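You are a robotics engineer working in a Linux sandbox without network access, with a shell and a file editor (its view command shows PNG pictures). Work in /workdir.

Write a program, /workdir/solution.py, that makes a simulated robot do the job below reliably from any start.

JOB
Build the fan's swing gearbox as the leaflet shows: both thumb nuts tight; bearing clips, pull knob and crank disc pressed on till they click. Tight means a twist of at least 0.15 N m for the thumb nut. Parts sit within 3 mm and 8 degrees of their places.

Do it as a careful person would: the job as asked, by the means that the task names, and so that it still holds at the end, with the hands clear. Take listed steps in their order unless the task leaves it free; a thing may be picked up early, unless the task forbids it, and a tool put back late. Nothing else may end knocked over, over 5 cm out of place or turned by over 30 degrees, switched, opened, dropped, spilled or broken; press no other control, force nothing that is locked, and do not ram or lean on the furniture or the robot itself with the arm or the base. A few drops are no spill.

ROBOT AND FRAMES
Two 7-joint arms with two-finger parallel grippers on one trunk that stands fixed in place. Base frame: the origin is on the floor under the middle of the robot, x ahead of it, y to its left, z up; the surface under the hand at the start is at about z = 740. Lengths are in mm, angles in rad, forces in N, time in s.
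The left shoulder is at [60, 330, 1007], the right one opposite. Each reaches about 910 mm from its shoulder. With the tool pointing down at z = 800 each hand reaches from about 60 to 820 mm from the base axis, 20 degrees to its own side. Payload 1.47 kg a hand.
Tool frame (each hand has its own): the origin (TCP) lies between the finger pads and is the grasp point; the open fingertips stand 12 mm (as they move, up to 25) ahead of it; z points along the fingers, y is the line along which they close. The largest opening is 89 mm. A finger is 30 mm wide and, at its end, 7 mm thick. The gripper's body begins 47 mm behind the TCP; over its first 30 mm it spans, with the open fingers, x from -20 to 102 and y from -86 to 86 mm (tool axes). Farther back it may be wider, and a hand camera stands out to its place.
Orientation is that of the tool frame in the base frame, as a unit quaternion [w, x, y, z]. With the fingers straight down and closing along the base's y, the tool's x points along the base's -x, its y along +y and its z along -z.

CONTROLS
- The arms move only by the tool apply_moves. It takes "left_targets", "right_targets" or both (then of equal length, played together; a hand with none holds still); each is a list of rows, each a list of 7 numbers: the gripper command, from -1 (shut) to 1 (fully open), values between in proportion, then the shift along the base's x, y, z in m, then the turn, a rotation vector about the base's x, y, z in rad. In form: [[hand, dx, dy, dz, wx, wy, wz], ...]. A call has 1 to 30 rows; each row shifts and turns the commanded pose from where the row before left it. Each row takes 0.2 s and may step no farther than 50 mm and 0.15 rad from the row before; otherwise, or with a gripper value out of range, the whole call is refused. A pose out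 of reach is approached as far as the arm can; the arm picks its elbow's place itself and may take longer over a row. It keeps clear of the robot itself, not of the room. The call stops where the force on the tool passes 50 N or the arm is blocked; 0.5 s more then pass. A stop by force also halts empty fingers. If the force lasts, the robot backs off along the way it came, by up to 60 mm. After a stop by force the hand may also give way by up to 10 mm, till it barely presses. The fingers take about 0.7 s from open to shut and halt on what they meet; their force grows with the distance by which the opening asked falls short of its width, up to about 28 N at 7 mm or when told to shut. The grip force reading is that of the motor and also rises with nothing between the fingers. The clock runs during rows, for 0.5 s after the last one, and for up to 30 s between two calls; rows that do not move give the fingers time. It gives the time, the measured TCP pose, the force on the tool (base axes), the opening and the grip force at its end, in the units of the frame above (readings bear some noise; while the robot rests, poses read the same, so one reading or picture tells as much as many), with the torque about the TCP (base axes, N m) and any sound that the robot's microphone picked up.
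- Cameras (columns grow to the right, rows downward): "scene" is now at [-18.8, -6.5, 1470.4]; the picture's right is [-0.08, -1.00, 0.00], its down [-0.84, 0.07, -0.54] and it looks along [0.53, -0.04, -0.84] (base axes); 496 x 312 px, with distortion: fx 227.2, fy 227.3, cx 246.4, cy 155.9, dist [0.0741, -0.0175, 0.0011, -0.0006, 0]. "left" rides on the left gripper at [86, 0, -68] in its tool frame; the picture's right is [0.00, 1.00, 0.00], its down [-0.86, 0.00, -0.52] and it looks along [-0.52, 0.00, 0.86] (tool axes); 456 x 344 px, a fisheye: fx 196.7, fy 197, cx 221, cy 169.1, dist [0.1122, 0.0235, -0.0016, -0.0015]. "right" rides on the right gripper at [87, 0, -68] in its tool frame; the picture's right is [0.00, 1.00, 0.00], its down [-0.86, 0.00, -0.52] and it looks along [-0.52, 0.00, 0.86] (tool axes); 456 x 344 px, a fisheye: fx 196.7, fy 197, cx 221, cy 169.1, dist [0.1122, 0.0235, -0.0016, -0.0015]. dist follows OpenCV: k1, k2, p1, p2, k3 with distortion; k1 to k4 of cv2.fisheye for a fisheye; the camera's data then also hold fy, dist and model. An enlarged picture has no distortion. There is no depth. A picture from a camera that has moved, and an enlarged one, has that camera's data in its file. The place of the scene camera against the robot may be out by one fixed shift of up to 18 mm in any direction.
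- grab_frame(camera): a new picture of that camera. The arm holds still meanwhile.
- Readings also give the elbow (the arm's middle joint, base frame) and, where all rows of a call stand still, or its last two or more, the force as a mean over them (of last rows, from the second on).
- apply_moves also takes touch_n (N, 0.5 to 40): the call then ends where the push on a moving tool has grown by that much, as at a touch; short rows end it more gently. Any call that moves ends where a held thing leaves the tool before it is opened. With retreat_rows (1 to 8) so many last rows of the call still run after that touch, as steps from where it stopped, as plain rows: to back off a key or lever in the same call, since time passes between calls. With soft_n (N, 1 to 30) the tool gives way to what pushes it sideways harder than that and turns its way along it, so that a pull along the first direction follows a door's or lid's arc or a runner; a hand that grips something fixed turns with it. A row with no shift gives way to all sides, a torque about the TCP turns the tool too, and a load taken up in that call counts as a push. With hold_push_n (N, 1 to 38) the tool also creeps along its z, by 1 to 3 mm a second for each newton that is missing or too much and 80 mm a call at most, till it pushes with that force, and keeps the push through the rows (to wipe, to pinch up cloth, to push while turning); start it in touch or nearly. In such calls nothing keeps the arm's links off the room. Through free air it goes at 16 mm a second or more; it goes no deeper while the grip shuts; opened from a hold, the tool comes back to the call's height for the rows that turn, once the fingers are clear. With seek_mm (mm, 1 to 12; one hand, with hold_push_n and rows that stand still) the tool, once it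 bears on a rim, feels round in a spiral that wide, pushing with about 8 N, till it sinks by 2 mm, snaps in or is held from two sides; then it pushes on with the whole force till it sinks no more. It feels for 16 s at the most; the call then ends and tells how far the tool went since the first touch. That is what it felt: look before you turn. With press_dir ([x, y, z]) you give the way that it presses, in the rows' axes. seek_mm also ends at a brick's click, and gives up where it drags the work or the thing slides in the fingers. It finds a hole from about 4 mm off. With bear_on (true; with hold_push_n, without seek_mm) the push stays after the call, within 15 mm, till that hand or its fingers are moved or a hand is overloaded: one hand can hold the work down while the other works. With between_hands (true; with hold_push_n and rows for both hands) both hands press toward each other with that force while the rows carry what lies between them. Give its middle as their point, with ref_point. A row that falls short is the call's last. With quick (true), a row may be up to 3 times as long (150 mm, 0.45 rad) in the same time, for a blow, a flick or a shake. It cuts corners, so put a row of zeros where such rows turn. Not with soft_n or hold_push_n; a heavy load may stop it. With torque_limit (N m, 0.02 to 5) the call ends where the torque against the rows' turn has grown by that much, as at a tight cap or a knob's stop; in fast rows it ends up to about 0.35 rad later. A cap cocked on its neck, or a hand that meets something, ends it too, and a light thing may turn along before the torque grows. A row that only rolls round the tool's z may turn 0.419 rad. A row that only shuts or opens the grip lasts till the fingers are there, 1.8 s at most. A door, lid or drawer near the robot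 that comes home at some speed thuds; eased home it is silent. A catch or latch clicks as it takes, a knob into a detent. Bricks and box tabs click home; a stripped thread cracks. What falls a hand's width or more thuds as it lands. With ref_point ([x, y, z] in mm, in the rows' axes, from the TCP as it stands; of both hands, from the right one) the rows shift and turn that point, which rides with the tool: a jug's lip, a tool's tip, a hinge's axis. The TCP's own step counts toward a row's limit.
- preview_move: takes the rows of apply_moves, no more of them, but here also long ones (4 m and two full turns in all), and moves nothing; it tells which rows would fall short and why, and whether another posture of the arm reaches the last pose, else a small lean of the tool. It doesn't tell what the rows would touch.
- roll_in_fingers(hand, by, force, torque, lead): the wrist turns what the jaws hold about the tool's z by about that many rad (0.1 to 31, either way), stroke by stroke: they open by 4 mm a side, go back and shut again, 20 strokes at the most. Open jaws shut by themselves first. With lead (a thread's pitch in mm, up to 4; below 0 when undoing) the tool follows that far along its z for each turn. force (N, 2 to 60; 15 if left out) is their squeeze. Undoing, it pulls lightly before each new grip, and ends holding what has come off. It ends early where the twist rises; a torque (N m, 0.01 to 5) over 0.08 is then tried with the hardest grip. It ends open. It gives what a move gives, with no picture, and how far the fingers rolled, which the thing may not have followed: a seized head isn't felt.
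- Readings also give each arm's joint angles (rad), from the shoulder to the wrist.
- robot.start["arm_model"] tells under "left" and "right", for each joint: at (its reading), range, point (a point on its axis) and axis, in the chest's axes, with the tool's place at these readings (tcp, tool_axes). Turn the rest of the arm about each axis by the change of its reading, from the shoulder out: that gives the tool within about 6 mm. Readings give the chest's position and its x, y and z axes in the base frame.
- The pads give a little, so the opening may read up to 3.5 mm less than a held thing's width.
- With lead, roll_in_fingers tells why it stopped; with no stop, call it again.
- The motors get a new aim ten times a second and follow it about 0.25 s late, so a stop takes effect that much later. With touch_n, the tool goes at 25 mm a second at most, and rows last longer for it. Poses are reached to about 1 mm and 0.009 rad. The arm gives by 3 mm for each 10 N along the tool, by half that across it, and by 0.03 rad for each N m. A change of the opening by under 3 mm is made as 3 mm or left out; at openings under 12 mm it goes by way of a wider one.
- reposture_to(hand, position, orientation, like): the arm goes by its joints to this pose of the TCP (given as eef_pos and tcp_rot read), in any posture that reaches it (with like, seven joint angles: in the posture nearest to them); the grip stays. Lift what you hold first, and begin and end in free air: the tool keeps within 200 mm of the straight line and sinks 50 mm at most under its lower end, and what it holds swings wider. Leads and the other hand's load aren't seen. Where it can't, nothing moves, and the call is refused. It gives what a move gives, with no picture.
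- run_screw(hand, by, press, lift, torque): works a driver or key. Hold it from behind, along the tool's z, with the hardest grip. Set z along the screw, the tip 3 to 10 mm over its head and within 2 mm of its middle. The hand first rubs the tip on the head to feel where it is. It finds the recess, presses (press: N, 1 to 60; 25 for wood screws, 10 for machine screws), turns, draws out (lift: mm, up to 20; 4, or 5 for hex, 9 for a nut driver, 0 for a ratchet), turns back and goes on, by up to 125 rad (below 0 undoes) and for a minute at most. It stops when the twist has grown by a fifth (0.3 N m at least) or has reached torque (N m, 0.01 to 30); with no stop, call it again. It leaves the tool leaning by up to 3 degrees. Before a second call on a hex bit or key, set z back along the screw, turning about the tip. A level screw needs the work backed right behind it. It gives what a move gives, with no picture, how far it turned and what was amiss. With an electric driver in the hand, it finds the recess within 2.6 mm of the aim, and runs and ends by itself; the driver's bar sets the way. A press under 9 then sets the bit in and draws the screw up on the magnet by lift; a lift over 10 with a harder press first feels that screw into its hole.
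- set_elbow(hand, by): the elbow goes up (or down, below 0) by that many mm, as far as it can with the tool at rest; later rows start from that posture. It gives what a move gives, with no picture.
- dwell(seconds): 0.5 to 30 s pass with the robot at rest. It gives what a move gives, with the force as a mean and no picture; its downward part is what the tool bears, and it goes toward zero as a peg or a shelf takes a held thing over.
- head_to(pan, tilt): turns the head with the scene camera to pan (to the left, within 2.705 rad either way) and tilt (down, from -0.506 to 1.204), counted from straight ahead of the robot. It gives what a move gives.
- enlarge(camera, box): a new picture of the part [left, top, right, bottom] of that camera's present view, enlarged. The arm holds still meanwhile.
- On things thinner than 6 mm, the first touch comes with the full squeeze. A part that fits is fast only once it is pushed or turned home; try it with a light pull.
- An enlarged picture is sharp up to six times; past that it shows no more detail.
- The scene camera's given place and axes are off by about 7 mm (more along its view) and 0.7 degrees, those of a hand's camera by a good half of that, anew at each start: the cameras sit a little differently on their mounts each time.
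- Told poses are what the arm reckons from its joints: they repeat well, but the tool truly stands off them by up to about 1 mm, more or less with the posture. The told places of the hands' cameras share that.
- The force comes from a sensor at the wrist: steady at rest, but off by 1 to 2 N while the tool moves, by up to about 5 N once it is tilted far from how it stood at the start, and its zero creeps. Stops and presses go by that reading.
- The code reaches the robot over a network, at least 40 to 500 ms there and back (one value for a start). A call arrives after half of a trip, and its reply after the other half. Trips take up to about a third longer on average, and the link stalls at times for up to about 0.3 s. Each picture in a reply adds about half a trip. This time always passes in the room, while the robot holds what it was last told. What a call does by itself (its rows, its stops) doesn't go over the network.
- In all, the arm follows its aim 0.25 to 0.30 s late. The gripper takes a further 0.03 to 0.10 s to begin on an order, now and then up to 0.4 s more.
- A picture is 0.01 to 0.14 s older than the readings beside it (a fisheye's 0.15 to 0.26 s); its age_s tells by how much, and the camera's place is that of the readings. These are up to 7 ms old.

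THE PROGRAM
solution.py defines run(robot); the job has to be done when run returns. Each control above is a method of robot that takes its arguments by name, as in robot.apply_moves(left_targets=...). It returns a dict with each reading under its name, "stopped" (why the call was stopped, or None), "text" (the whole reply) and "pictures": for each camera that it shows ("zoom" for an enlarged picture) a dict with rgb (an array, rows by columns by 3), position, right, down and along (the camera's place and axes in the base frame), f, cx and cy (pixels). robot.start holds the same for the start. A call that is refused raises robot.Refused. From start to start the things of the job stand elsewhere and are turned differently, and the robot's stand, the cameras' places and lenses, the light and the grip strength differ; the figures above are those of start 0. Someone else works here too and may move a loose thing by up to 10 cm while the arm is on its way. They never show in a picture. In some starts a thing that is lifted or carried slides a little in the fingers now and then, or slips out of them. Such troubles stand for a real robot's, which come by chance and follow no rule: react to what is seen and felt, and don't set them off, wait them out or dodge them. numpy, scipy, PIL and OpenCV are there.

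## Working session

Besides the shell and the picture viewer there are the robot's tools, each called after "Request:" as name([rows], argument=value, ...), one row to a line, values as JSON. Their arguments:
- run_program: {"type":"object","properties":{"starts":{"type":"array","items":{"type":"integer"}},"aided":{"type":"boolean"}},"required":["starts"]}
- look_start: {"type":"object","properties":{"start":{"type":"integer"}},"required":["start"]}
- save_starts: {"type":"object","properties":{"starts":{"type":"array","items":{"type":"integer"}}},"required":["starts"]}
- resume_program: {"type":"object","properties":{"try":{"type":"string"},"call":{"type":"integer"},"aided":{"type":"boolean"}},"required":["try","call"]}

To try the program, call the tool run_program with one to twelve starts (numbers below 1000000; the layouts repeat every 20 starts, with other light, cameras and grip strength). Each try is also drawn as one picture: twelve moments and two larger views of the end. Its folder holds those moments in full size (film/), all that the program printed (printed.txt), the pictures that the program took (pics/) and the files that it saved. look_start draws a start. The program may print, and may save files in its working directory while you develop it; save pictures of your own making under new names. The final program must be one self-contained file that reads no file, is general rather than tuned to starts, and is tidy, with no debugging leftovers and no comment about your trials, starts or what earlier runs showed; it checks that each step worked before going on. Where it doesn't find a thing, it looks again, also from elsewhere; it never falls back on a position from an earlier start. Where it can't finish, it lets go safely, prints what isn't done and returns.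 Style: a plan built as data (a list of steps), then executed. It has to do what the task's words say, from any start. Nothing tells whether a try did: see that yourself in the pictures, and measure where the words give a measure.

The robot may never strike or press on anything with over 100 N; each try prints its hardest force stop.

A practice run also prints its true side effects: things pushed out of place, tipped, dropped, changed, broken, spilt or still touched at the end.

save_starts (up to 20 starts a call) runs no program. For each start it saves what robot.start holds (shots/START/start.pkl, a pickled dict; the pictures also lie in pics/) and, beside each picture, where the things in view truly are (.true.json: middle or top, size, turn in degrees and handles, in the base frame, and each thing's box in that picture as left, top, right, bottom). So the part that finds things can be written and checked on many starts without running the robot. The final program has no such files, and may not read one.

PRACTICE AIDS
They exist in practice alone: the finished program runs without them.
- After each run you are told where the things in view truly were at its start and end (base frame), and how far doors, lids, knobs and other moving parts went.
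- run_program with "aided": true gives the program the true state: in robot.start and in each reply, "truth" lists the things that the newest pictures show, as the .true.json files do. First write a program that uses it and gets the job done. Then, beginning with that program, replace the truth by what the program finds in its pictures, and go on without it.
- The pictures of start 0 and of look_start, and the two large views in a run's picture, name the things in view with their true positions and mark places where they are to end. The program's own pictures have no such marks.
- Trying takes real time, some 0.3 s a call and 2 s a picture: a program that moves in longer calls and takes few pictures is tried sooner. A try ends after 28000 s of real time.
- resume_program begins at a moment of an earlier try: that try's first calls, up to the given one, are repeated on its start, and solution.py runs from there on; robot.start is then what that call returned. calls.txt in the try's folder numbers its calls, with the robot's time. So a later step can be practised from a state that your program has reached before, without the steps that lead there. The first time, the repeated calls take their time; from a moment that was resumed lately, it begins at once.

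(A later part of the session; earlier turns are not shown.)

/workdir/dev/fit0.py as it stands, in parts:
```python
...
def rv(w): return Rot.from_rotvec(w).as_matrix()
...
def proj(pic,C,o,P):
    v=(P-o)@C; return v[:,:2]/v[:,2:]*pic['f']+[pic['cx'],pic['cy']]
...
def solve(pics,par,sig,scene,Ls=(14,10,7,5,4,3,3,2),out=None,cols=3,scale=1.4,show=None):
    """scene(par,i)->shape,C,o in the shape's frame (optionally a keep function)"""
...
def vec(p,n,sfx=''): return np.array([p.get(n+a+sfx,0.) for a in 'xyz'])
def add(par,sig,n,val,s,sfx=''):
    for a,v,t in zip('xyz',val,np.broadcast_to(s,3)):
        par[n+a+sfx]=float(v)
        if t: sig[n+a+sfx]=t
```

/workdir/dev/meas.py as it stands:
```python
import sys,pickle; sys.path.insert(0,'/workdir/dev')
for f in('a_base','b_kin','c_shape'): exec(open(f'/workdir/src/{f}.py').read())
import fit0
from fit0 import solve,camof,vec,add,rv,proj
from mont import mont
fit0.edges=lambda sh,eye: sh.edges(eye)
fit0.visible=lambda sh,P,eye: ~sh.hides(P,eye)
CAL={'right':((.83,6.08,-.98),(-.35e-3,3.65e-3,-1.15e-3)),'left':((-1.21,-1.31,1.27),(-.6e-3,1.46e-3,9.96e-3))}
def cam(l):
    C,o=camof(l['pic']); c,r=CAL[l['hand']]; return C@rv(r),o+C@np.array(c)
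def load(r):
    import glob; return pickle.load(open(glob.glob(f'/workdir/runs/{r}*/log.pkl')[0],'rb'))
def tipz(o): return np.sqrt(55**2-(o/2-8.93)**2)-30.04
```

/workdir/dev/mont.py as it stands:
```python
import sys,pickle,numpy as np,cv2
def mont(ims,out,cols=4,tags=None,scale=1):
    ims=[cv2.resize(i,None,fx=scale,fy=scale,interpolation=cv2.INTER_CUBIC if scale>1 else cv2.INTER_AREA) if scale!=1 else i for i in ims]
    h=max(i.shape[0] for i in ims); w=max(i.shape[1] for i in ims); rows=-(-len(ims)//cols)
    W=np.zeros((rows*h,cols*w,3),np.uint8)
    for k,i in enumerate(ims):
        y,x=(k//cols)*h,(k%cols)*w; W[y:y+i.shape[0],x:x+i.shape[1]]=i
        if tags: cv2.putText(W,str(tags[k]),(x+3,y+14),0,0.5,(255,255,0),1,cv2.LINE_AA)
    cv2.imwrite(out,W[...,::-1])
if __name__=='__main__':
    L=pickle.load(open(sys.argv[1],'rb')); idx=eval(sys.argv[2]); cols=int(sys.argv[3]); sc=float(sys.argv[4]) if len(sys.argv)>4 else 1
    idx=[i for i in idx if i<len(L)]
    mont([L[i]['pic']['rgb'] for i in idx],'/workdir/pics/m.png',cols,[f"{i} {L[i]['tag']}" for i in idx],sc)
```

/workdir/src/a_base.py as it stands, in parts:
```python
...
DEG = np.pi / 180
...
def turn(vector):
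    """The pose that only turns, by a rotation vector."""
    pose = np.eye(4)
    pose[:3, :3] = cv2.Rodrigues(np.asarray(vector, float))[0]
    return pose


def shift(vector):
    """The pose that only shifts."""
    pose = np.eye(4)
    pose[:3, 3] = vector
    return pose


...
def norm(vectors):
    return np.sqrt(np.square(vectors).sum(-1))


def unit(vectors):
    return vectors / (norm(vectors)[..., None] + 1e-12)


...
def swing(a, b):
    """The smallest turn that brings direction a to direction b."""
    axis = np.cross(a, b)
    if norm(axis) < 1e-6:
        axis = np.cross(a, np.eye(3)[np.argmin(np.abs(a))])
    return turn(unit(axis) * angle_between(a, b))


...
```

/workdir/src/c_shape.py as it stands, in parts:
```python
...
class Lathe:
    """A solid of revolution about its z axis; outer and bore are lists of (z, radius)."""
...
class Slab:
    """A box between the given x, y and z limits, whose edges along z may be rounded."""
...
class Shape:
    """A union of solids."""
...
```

View /workdir/pics/m1.png

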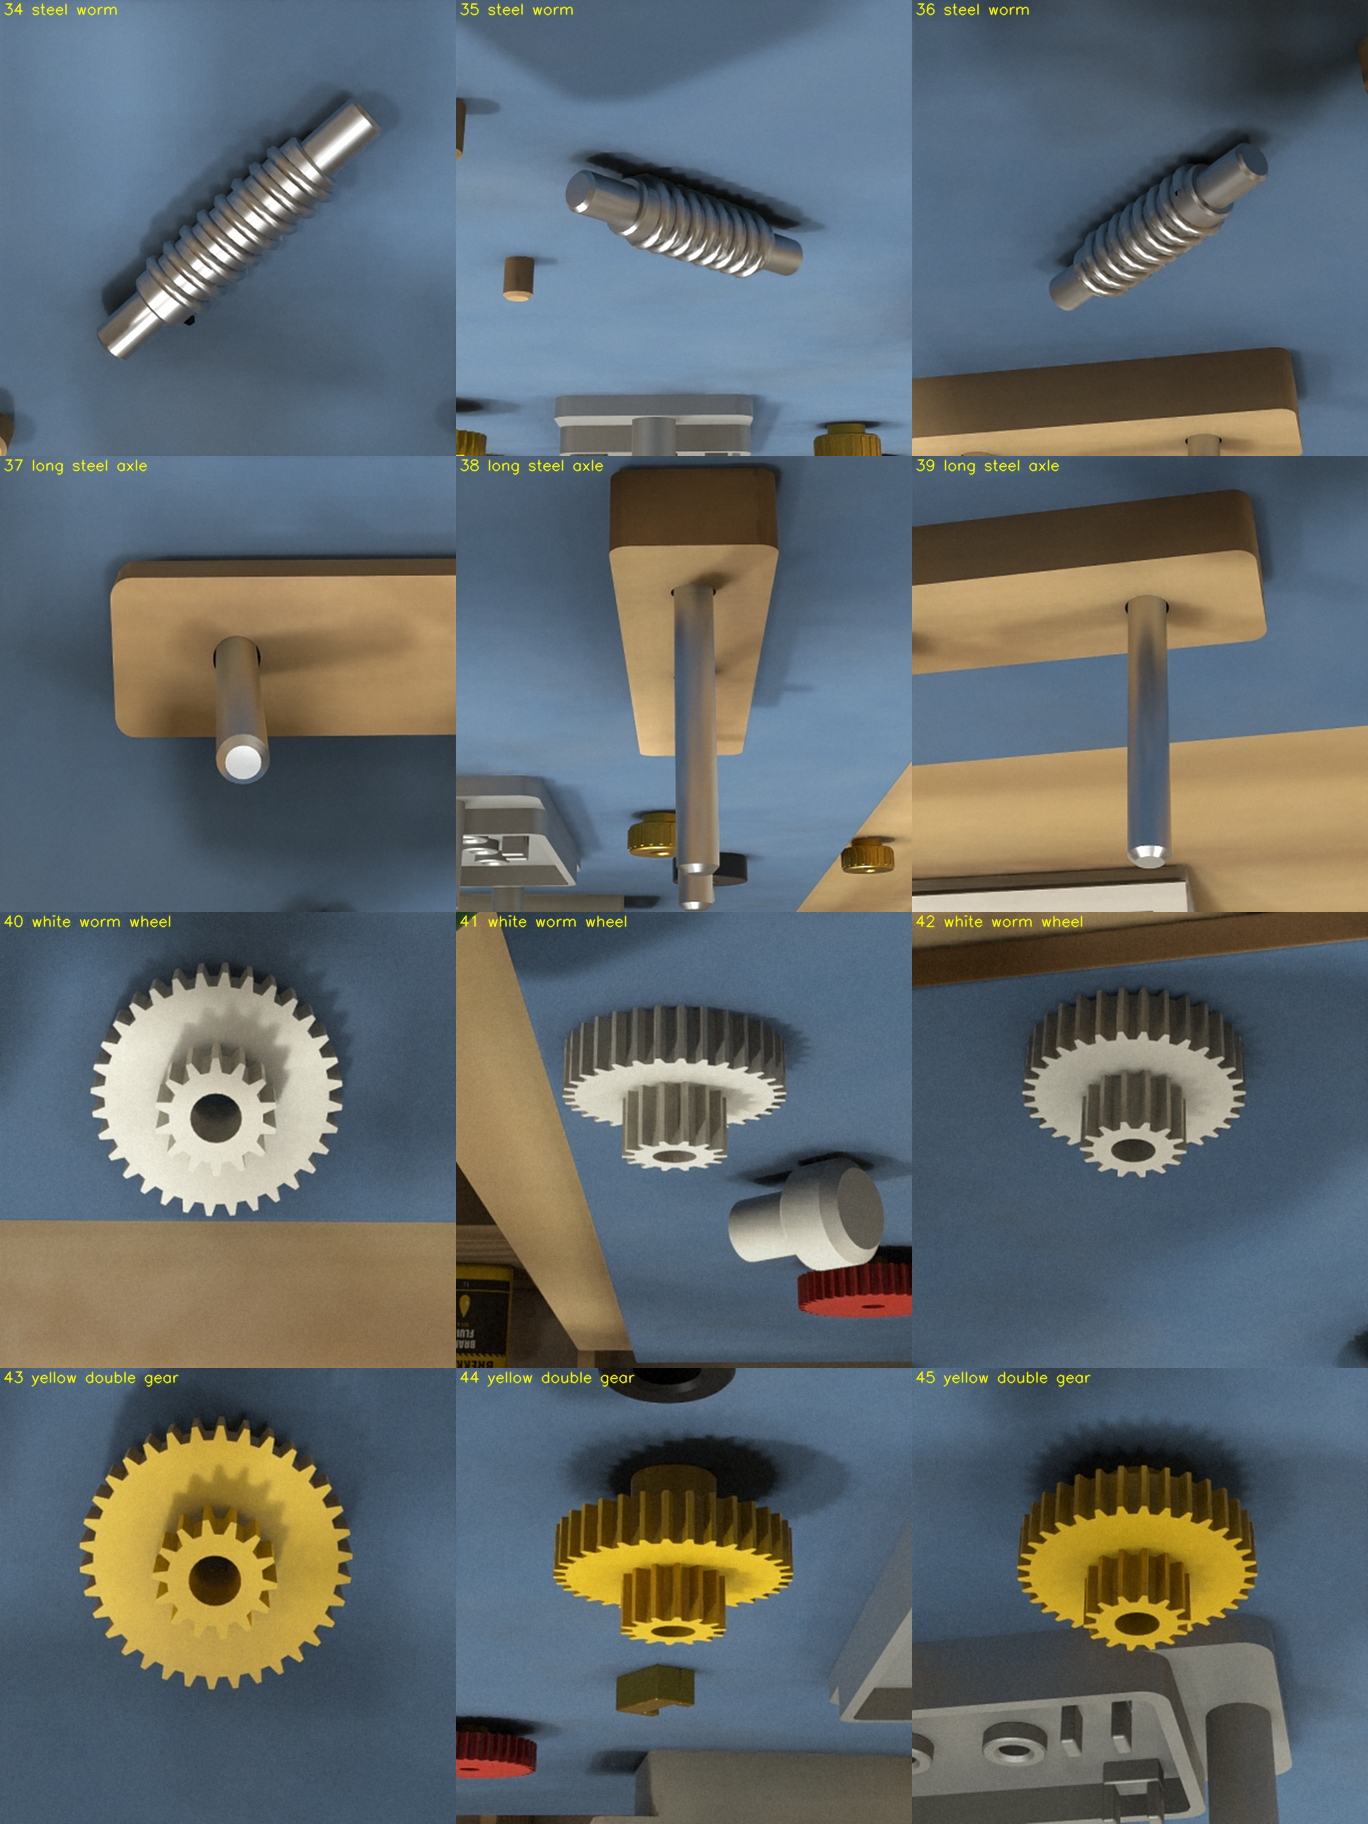

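View /workdir/pics/m2.png

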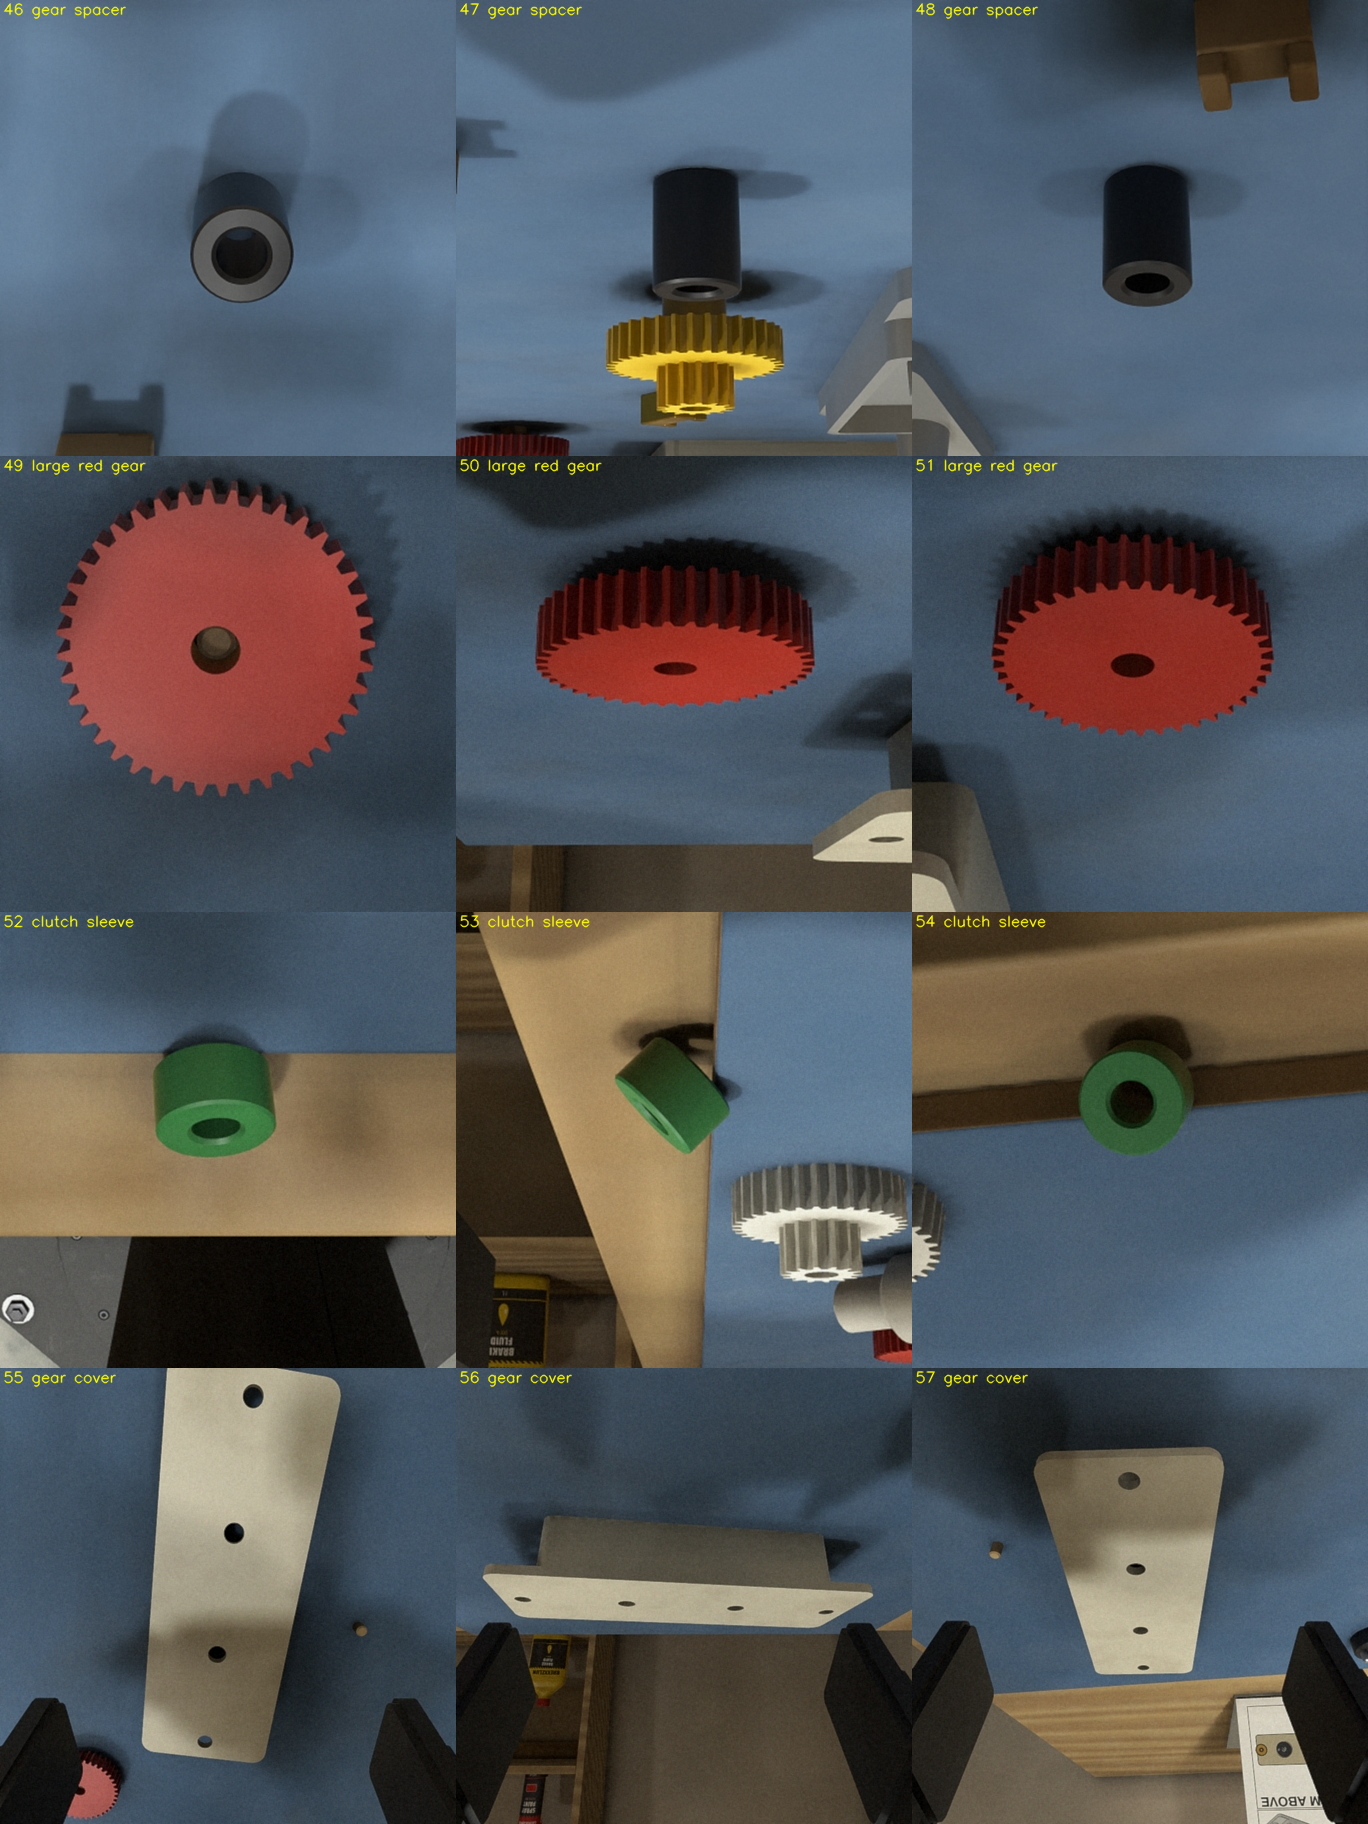

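View /workdir/pics/m3.png

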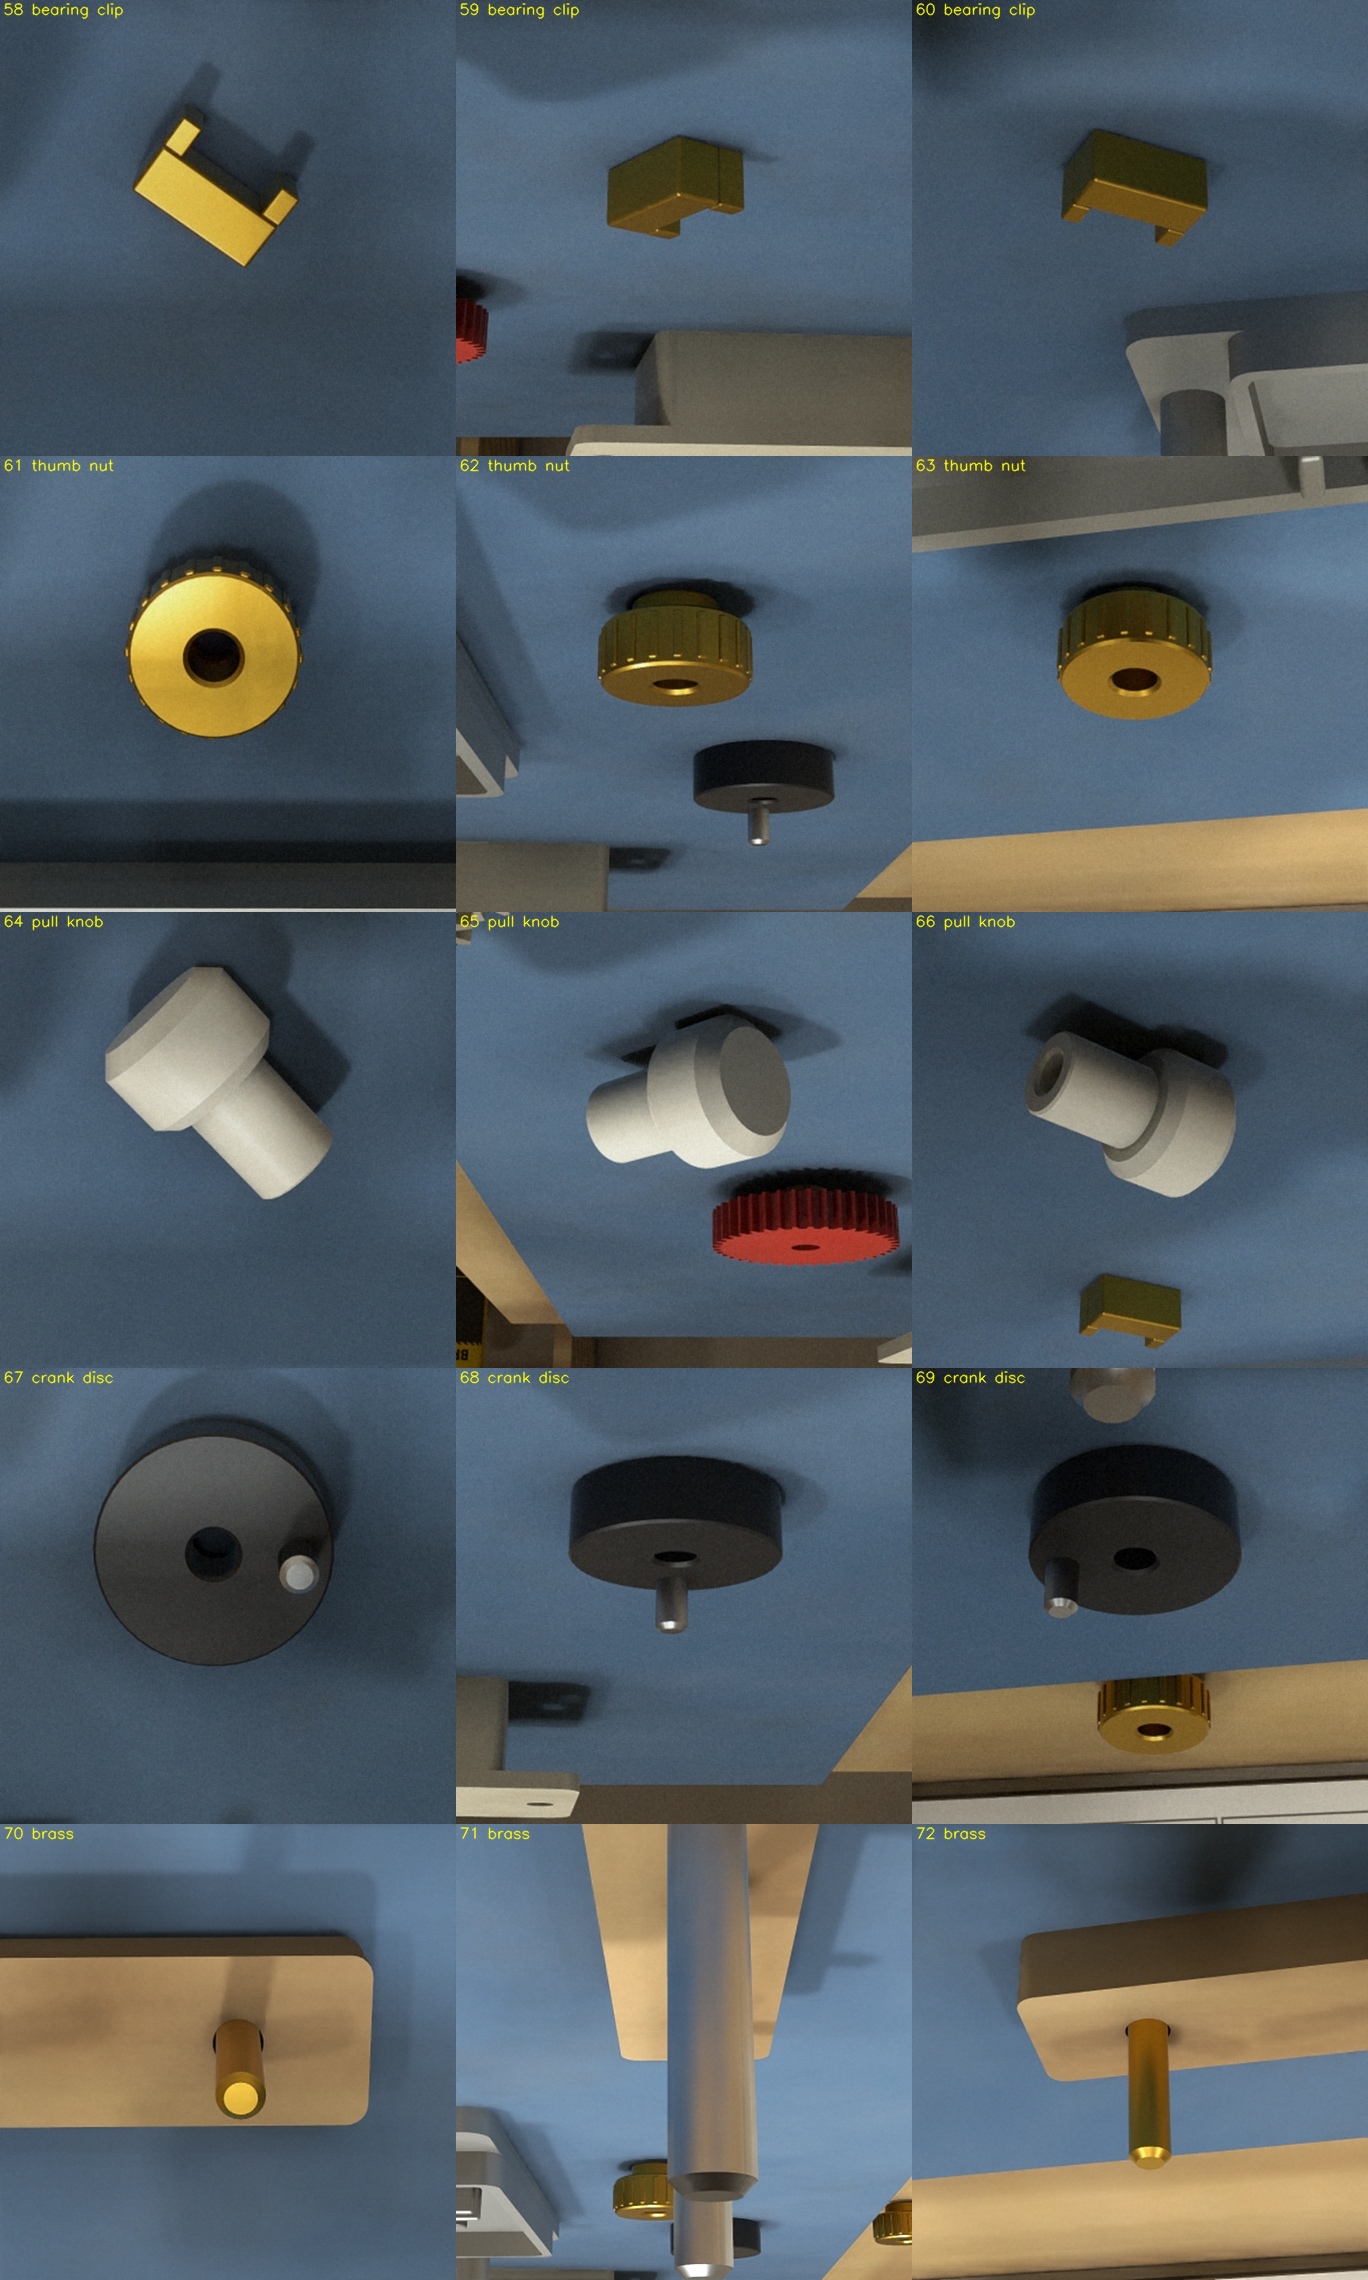

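View /workdir/pics/m.png

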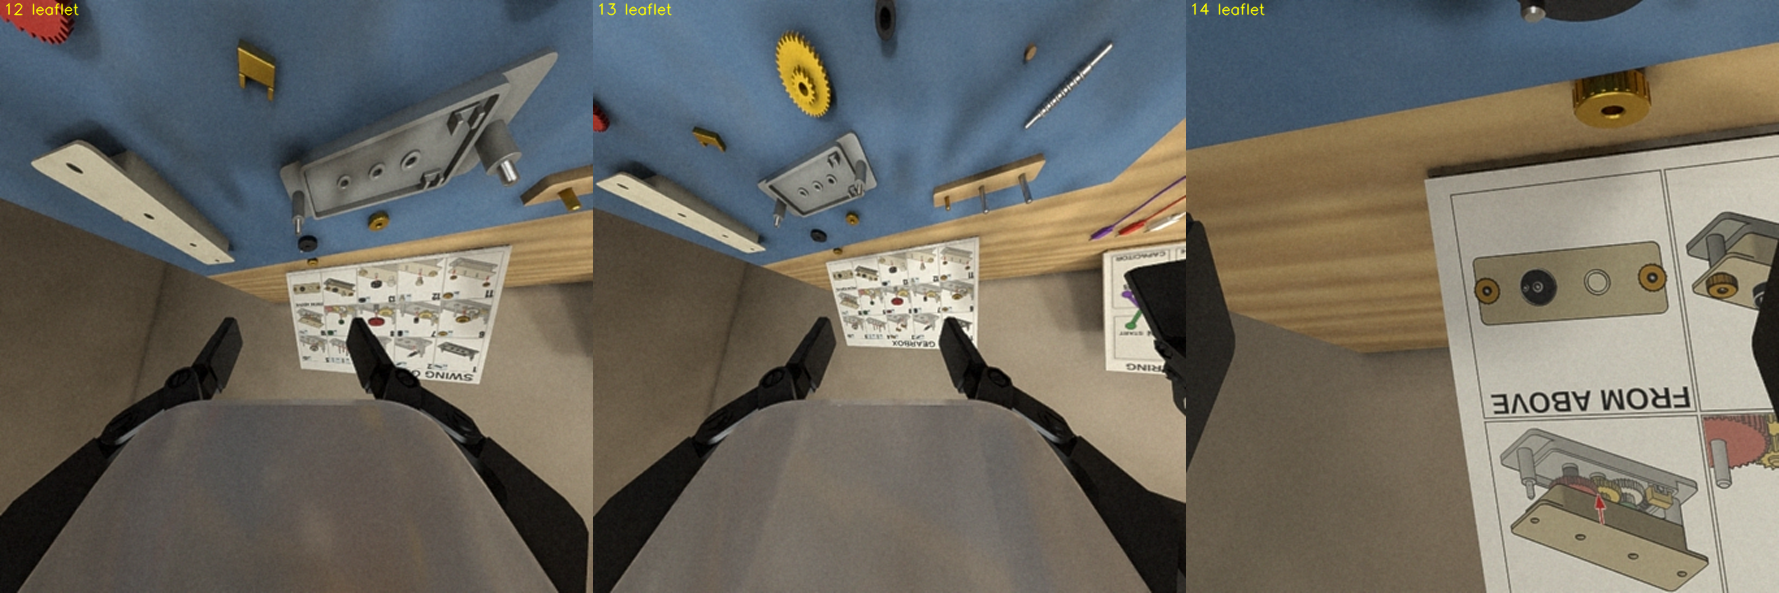

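```bash
cd /workdir && cat > dev/m_parts.py <<'EOF'
exec(open('/workdir/dev/meas.py').read())
L=load('006')
def truth(i,name):
    for k in range(i,i+3):
        c=[t for t in (L[k]['truth'] or []) if t['name']==name]
        if c:
            C,o=cam(L[k]); pic=L[k]['pic']
            return min(c,key=lambda t: np.linalg.norm(proj(pic,C,o,np.array([t['centre']]))-228))
def run(i,name,dims,make,R0=np.eye(4),p0=None,free='xy',rot='',Ls=(10,7,5,4,3,3,2)):
    t=truth(i,name); print(name,t)
    par={k:v for k,v in dims.items()}; sig={k:1.0 for k in dims}
    p0=p0 if p0 is not None else [t['centre'][0],t['centre'][1],t['foot_top_z'][0]]
    add(par,sig,'p',p0,[2 if a in free else 0 for a in 'xyz']); add(par,sig,'w',[0,0,0],[.1 if a in rot else 0 for a in 'xyz'])
    for k in range(3): add(par,sig,'d',[0,0,0],.25,f'#{k}')
    def scene(p,k):
        C,o=cam(L[i+k]); R=rv(vec(p,'w'))@R0[:3,:3]
        return make(p),R.T@C,R.T@(o+vec(p,'d',f'#{k}')-vec(p,'p'))
    pics=[l['pic'] for l in L[i:i+3]]
    solve(pics,par,{k:v for k,v in sig.items() if k not in dims},scene,Ls=(14,10,7))
    solve(pics,par,sig,scene,Ls=Ls,out=f'/workdir/pics/f{i}.png',scale=1.2)
    print({k:round(float(v),2) for k,v in par.items()})
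if __name__=='__main__':
  for w in sys.argv[1:]:
    if w=='white': run(40,'white worm wheel',dict(R=15.7,h1=8,r=7,h=17,b=3.3),lambda p:Shape(Lathe([(0,p['R']),(p['h1'],p['R']),(p['h1'],p['r']),(p['h'],p['r'])],[(0,p['b']),(p['h'],p['b'])])),free='xyz')
    if w=='yellow': run(43,'yellow double gear',dict(hub=6.4,h0=9,R=16.5,h1=16,r=7,h=24,b=3.3),lambda p:Shape(Lathe([(0,p['hub']),(p['h0'],p['hub']),(p['h0'],p['R']),(p['h1'],p['R']),(p['h1'],p['r']),(p['h'],p['r'])],[(0,p['b']),(p['h'],p['b'])])),free='xyz')
    if w=='spacer': run(46,'gear spacer',dict(R=6.4,h=17,b=3.3,c=3.9),lambda p:Shape(Lathe([(0,p['R']),(p['h'],p['R'])],[(0,p['b']),(p['h']-.6,p['b']),(p['h'],p['c'])])),free='xyz')
    if w=='red': run(49,'large red gear',dict(R=19.5,h=8,b=3.3),lambda p:Shape(Lathe([(0,p['R']),(p['h'],p['R'])],[(0,p['b']),(p['h'],p['b'])])),free='xyz')
    if w=='axle': run(37,'long steel axle',dict(R=3,h=54,c=1,t=2,rh=10,rw=11,rl=16,rx=0.),lambda p:Shape(Lathe([(0,p['R']),(p['h']-p['c'],p['R']),(p['h'],p['t'])]),Slab((p['rx']-p['rw'],p['rx']+p['rw']),(-100,p['rl']),(0,p['rh']),3,samples=24)))
    if w=='brass': run(70,'brass',dict(R=3,h=34,c=1,t=2,rh=10,rw=11,rl=16,rx=0.),lambda p:Shape(Lathe([(0,p['R']),(p['h']-p['c'],p['R']),(p['h'],p['t'])]),Slab((p['rx']-p['rw'],p['rx']+p['rw']),(-p['rl'],100),(0,p['rh']),3,samples=24)),p0=[562,121,748])
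    if w=='nut': run(61,'thumb nut',dict(r=6.4,h0=4.5,R=10.8,h=13,b=3.2,c=3.8),lambda p:Shape(Lathe([(0,p['r']),(p['h0'],p['r']),(p['h0'],p['R']),(p['h'],p['R'])],[(0,p['b']),(p['h']-.6,p['b']),(p['h'],p['c'])])),free='xyz')
    if w=='crank': run(67,'crank disc',dict(R=16,h=9.5,b=3.2,c=3.8,px=10.8,pr=2.5,H=18),lambda p:Shape(Lathe([(0,p['R']),(p['h'],p['R'])],[(0,p['b']),(p['h']-.6,p['b']),(p['h'],p['c'])]),Lathe([(p['h'],p['pr']),(p['H']-.8,p['pr']),(p['H'],p['pr']-.8)],pose=shift(X*p['e']))),R0=turn(Z*-93*DEG),free='xyz',rot='z') if 0 else run(67,'crank disc',dict(R=16,h=9.5,b=3.2,c=3.8,e=10.8,pr=2.5,H=18),lambda p:Shape(Lathe([(0,p['R']),(p['h'],p['R'])],[(0,p['b']),(p['h']-.6,p['b']),(p['h'],p['c'])]),Lathe([(p['h'],p['pr']),(p['H']-.8,p['pr']),(p['H'],p['pr']-.8)],pose=shift(X*p['e']))),R0=turn(Z*-93*DEG),free='xyz',rot='z')
EOF
python3 dev/m_parts.py white yellow spacer red axle brass nut crank; python3 -c "
import cv2,numpy as np
cv2.imwrite('pics/m1.png',np.vstack([cv2.imread(f'pics/f{i}.png') for i in (40,43,46,49)]))
cv2.imwrite('pics/m2.png',np.vstack([cv2.imread(f'pics/f{i}.png') for i in (37,70,61,67)]))"
```

```text
white worm wheel {'name': 'white worm wheel', 'centre': [298.0, -33.0, 756.0], 'size': [31.0, 31.0, 17.0], 'yaw': 173.0, 'tilt': 0, 'foot_top_z': [748.0, 765.0]}
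res [2.01 1.15 1.92]
res [0.43 0.63 1.  ]
{'R': 15.5, 'h1': 8.31, 'r': 7.11, 'h': 17.41, 'b': 3.18, 'px': 298.0, 'py': -32.72, 'pz': 747.47, 'wx': 0.0, 'wy': 0.0, 'wz': 0.0, 'dx#0': 0.09, 'dy#0': -0.04, 'dz#0': 0.33, 'dx#1': -0.01, 'dy#1': 0.01, 'dz#1': 0.01, 'dx#2': -0.09, 'dy#2': 0.02, 'dz#2': -0.34}
yellow double gear {'name': 'yellow double gear', 'centre': [418.0, 13.0, 760.0], 'size': [33.0, 33.0, 24.0], 'yaw': 26.0, 'tilt': 0, 'foot_top_z': [748.0, 772.0]}
res [2.01 0.87 1.67]
res [0.67 0.51 0.83]
{'hub': 6.58, 'h0': 8.75, 'R': 16.49, 'h1': 15.83, 'r': 7.17, 'h': 23.74, 'b': 3.16, 'px': 418.06, 'py': 13.18, 'pz': 748.2, 'wx': 0.0, 'wy': 0.0, 'wz': 0.0, 'dx#0': 0.01, 'dy#0': -0.14, 'dz#0': 0.36, 'dx#1': 0.07, 'dy#1': 0.04, 'dz#1': 0.03, 'dx#2': -0.09, 'dy#2': 0.11, 'dz#2': -0.39}
gear spacer {'name': 'gear spacer', 'centre': [418.0, 80.0, 756.0], 'size': [13.0, 13.0, 17.0], 'yaw': -167.0, 'tilt': 0, 'foot_top_z': [748.0, 765.0]}
res [1.37 1.47 0.75]
res [0.16 0.31 0.25]
{'R': 6.45, 'h': 16.86, 'b': 3.24, 'c': 3.85, 'px': 418.84, 'py': 79.47, 'pz': 747.41, 'wx': 0.0, 'wy': 0.0, 'wz': 0.0, 'dx#0': 0.12, 'dy#0': -0.2, 'dz#0': -0.04, 'dx#1': 0.26, 'dy#1': 0.14, 'dz#1': -0.08, 'dx#2': -0.39, 'dy#2': 0.07, 'dz#2': 0.13}
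large red gear {'name': 'large red gear', 'centre': [352.0, -195.0, 757.0], 'size': [39.0, 39.0, 8.0], 'yaw': -90.0, 'tilt': 0, 'foot_top_z': [753.0, 761.0]}
res [1.46 0.95 1.79]
res [0.37 0.64 0.88]
{'R': 19.41, 'h': 7.98, 'b': 3.23, 'px': 352.09, 'py': -194.78, 'pz': 752.78, 'wx': 0.0, 'wy': 0.0, 'wz': 0.0, 'dx#0': 0.11, 'dy#0': -0.09, 'dz#0': 0.8, 'dx#1': -0.18, 'dy#1': 0.17, 'dz#1': -0.11, 'dx#2': 0.06, 'dy#2': -0.09, 'dz#2': -0.69}
long steel axle {'name': 'long steel axle', 'centre': [562.0, 209.0, 775.0], 'size': [6.0, 6.0, 54.0], 'yaw': -90.0, 'tilt': 0, 'foot_top_z': [748.0, 802.0]}
res [1.99 3.16 0.37]
res [0.25 0.23 0.17]
{'R': 3.01, 'h': 53.66, 'c': 1.05, 't': 2.0, 'rh': 9.95, 'rw': 11.31, 'rl': 16.09, 'rx': -0.81, 'px': 562.45, 'py': 208.63, 'pz': 748.0, 'wx': 0.0, 'wy': 0.0, 'wz': 0.0, 'dx#0': -0.31, 'dy#0': -0.04, 'dz#0': 0.21, 'dx#1': -0.08, 'dy#1': 0.38, 'dz#1': 0.0, 'dx#2': 0.39, 'dy#2': -0.34, 'dz#2': -0.06}
brass None
res [2.46 1.11 0.77]
res [0.93 0.42 0.21]
{'R': 2.92, 'h': 34.41, 'c': 1.08, 't': 1.96, 'rh': 11.8, 'rw': 10.57, 'rl': 16.6, 'rx': -0.04, 'px': 561.23, 'py': 120.75, 'pz': 748.0, 'wx': 0.0, 'wy': 0.0, 'wz': 0.0, 'dx#0': -0.49, 'dy#0': 0.04, 'dz#0': 0.42, 'dx#1': -0.07, 'dy#1': 0.03, 'dz#1': 0.43, 'dx#2': 0.57, 'dy#2': -0.06, 'dz#2': -0.6}
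thumb nut {'name': 'thumb nut', 'centre': [552.0, -36.0, 754.0], 'size': [22.0, 22.0, 13.0], 'yaw': 124.0, 'tilt': 0, 'foot_top_z': [748.0, 761.0]}
res [1.53 0.96 1.68]
res [0.13 0.33 0.28]
{'r': 6.45, 'h0': 3.79, 'R': 10.59, 'h': 12.79, 'b': 3.3, 'c': 3.93, 'px': 551.95, 'py': -35.33, 'pz': 748.37, 'wx': 0.0, 'wy': 0.0, 'wz': 0.0, 'dx#0': -0.26, 'dy#0': -0.09, 'dz#0': 0.01, 'dx#1': 0.14, 'dy#1': 0.24, 'dz#1': 0.27, 'dx#2': 0.12, 'dy#2': -0.16, 'dz#2': -0.29}
crank disc {'name': 'crank disc', 'centre': [571.0, -134.0, 757.0], 'size': [32.0, 32.0, 18.0], 'yaw': -93.0, 'tilt': 0, 'foot_top_z': [748.0, 766.0]}
res [0.68 0.97 1.27]
res [0.21 0.46 0.36]
{'R': 15.97, 'h': 9.81, 'b': 3.22, 'c': 3.81, 'e': 11.04, 'pr': 2.53, 'H': 17.85, 'px': 571.44, 'py': -133.56, 'pz': 747.96, 'wx': 0.0, 'wy': 0.0, 'wz': -0.01, 'dx#0': 0.21, 'dy#0': -0.07, 'dz#0': 0.01, 'dx#1': 0.26, 'dy#1': 0.29, 'dz#1': 0.09, 'dx#2': -0.47, 'dy#2': -0.23, 'dz#2': -0.1}
```

```bash
cd /workdir && cat > dev/m_parts2.py <<'EOF'
import sys; A=sys.argv[1:]; sys.argv=sys.argv[:1]
exec(open('/workdir/dev/m_parts.py').read())
def ground(i,uv,z):
    C,o=cam(L[i]); p=L[i]['pic']; d=C@np.array([(uv[0]-p['cx'])/p['f'],(uv[1]-p['cy'])/p['f'],1]); return o+d*(z-o[2])/d[2]
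for w in A:
    if w=='worm':
        a,b=ground(34,(108,350),753),ground(34,(369,114),753); print(a,b,norm(a-b))
        run(34,'steel worm',dict(l=23.5,j=3,s=13.8,c=4.1,t=11.5,R=5),lambda p:Shape(Lathe([(-p['l'],p['j']),(-p['s'],p['j']),(-p['s'],p['c']),(-p['t'],p['c']),(-p['t'],p['R']),(p['t'],p['R']),(p['t'],p['c']),(p['s'],p['c']),(p['s'],p['j']),(p['l'],p['j'])])),R0=swing(Z,unit(a-b)),p0=(a+b)/2,free='xyz',rot='z')
    if w=='knob':
        a,b=ground(64,(148,100),758.5),ground(64,(299,258),758.5); print(a,b,norm(a-b))
        run(64,'pull knob',dict(r=6.4,h0=15,r1=8.,h1=17.5,R=10.4,h2=26.5,h=29,r2=8.,b=3.2,c=3.9),lambda p:Shape(Lathe([(0,p['r']),(p['h0'],p['r']),(p['h0'],p['r1']),(p['h1'],p['R']),(p['h2'],p['R']),(p['h'],p['r2'])],[(0,p['c']),(0.7,p['b']),(10,p['b'])])),R0=swing(Z,unit(a-b)),p0=b,free='xyz',rot='xyz')
    if w=='clip':
        a,b=ground(58,(134,189),757),ground(58,(245,266),757); print(a,b,norm(a-b)); x=unit(a-b); z=np.cross(x,Z)
        if z@(a-ground(58,(185,115),757))<0: x=-x; z=-z
        R=np.eye(4); R[:3,:3]=np.c_[x,Z,z]
        run(58,'bearing clip',dict(l=9.5,w=4.5,h=12,h0=5,i=6.4),lambda p:Shape(Slab((-p['l'],p['l']),(-p['w'],p['w']),(p['h0'],p['h'])),Slab((-p['l'],-p['i']),(-p['w'],p['w']),(0,p['h0'])),Slab((p['i'],p['l']),(-p['w'],p['w']),(0,p['h0']))),R0=R,p0=(a+b)/2-Z*4.5-z*12,free='xyz',rot='z')
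    if w=='cover':
        run(55,'gear cover',dict(l=80,w=29.5,h=27,h0=23,sl=61,sw=29.5,a=25.4,s=71,b=3.3,b2=3.3),lambda p:Shape(Slab((-p['l'],p['l']),(-p['w'],p['w']),(p['h0'],p['h']),6,samples=20),Slab((-p['sl'],p['sl']),(-p['sw'],p['sw']),(0,p['h0']),6,samples=20),*[Lathe([(p['h'],r),(p['h']+.01,r)],pose=shift(X*x),samples=16) for x,r in((p['a'],p['b']),(-p['a'],p['b']),(p['s'],p['b2']),(-p['s'],p['b2']))]),R0=turn(Z*-8*DEG),free='xyz',rot='z')
EOF
python3 dev/m_parts2.py worm knob clip cover; python3 -c "
import cv2,numpy as np
cv2.imwrite('pics/m1.png',np.vstack([cv2.imread(f'pics/f{i}.png') for i in (34,64,58,55)]))"
```

```text
[482.64 227.52 753.  ] [514.77 192.94 753.  ] 47.20241334749806
steel worm {'name': 'steel worm', 'centre': [498.0, 210.0, 753.0], 'size': [10.0, 47.0, 10.0], 'yaw': -137.0, 'tilt': 0, 'foot_top_z': [748.0, 758.0]}
res [1.9  2.17 1.35]
res [0.7  0.6  0.48]
{'l': 23.18, 'j': 3.01, 's': 14.07, 'c': 4.25, 't': 11.38, 'R': 5.24, 'px': 498.98, 'py': 209.73, 'pz': 751.8, 'wx': 0.0, 'wy': 0.0, 'wz': -0.0, 'dx#0': 0.12, 'dy#0': -0.45, 'dz#0': -0.04, 'dx#1': 0.58, 'dy#1': 0.39, 'dz#1': 0.24, 'dx#2': -0.71, 'dy#2': 0.07, 'dz#2': -0.18}
[335.71 -92.86 758.5 ] [ 314.05 -112.87  758.5 ] 29.48690116735968
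pull knob {'name': 'pull knob', 'centre': [325.0, -103.0, 758.0], 'size': [21.0, 21.0, 29.0], 'yaw': -48.0, 'tilt': 90, 'foot_top_z': [746.0, 771.0]}
res [0.67 0.57 1.02]
res [0.12 0.25 0.42]
{'r': 6.49, 'h0': 15.31, 'r1': 8.47, 'h1': 17.36, 'R': 10.52, 'h2': 26.36, 'h': 28.88, 'r2': 7.98, 'b': 3.1, 'c': 3.77, 'px': 314.35, 'py': -112.22, 'pz': 758.58, 'wx': -0.01, 'wy': -0.01, 'wz': -0.0, 'dx#0': -0.41, 'dy#0': 0.37, 'dz#0': 0.03, 'dx#1': 0.0, 'dy#1': -0.31, 'dz#1': 0.35, 'dx#2': 0.4, 'dy#2': -0.07, 'dz#2': -0.38}
[ 413.34 -107.95  757.  ] [ 402.8  -122.35  757.  ] 17.848847808711007
bearing clip {'name': 'bearing clip', 'centre': [412.0, -119.0, 752.0], 'size': [19.0, 9.0, 12.0], 'yaw': -126.0, 'tilt': 90, 'foot_top_z': [748.0, 757.0]}
res [1.86 0.79 1.05]
res [0.4  0.45 0.37]
{'l': 9.3, 'w': 4.54, 'h': 11.73, 'h0': 4.4, 'i': 6.52, 'px': 417.36, 'py': -122.46, 'pz': 751.51, 'wx': 0.0, 'wy': 0.0, 'wz': -0.0, 'dx#0': 0.39, 'dy#0': -0.57, 'dz#0': 0.71, 'dx#1': 0.25, 'dy#1': 0.73, 'dz#1': -0.43, 'dx#2': -0.63, 'dy#2': -0.15, 'dz#2': -0.27}
gear cover {'name': 'gear cover', 'centre': [464.0, -275.0, 761.0], 'size': [160.0, 59.0, 27.0], 'yaw': -8.0, 'tilt': 0, 'foot_top_z': [748.0, 775.0]}
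res [0.29 0.23 0.22]
res [0.13 0.13 0.15]
{'l': 79.97, 'w': 29.52, 'h': 26.51, 'h0': 22.4, 'sl': 61.27, 'sw': 29.83, 'a': 25.51, 's': 70.9, 'b': 3.59, 'b2': 3.34, 'px': 464.45, 'py': -274.65, 'pz': 748.39, 'wx': 0.0, 'wy': 0.0, 'wz': -0.0, 'dx#0': -0.2, 'dy#0': 0.2, 'dz#0': -0.06, 'dx#1': 0.26, 'dy#1': -0.43, 'dz#1': 0.37, 'dx#2': -0.07, 'dy#2': 0.22, 'dz#2': -0.32}
```

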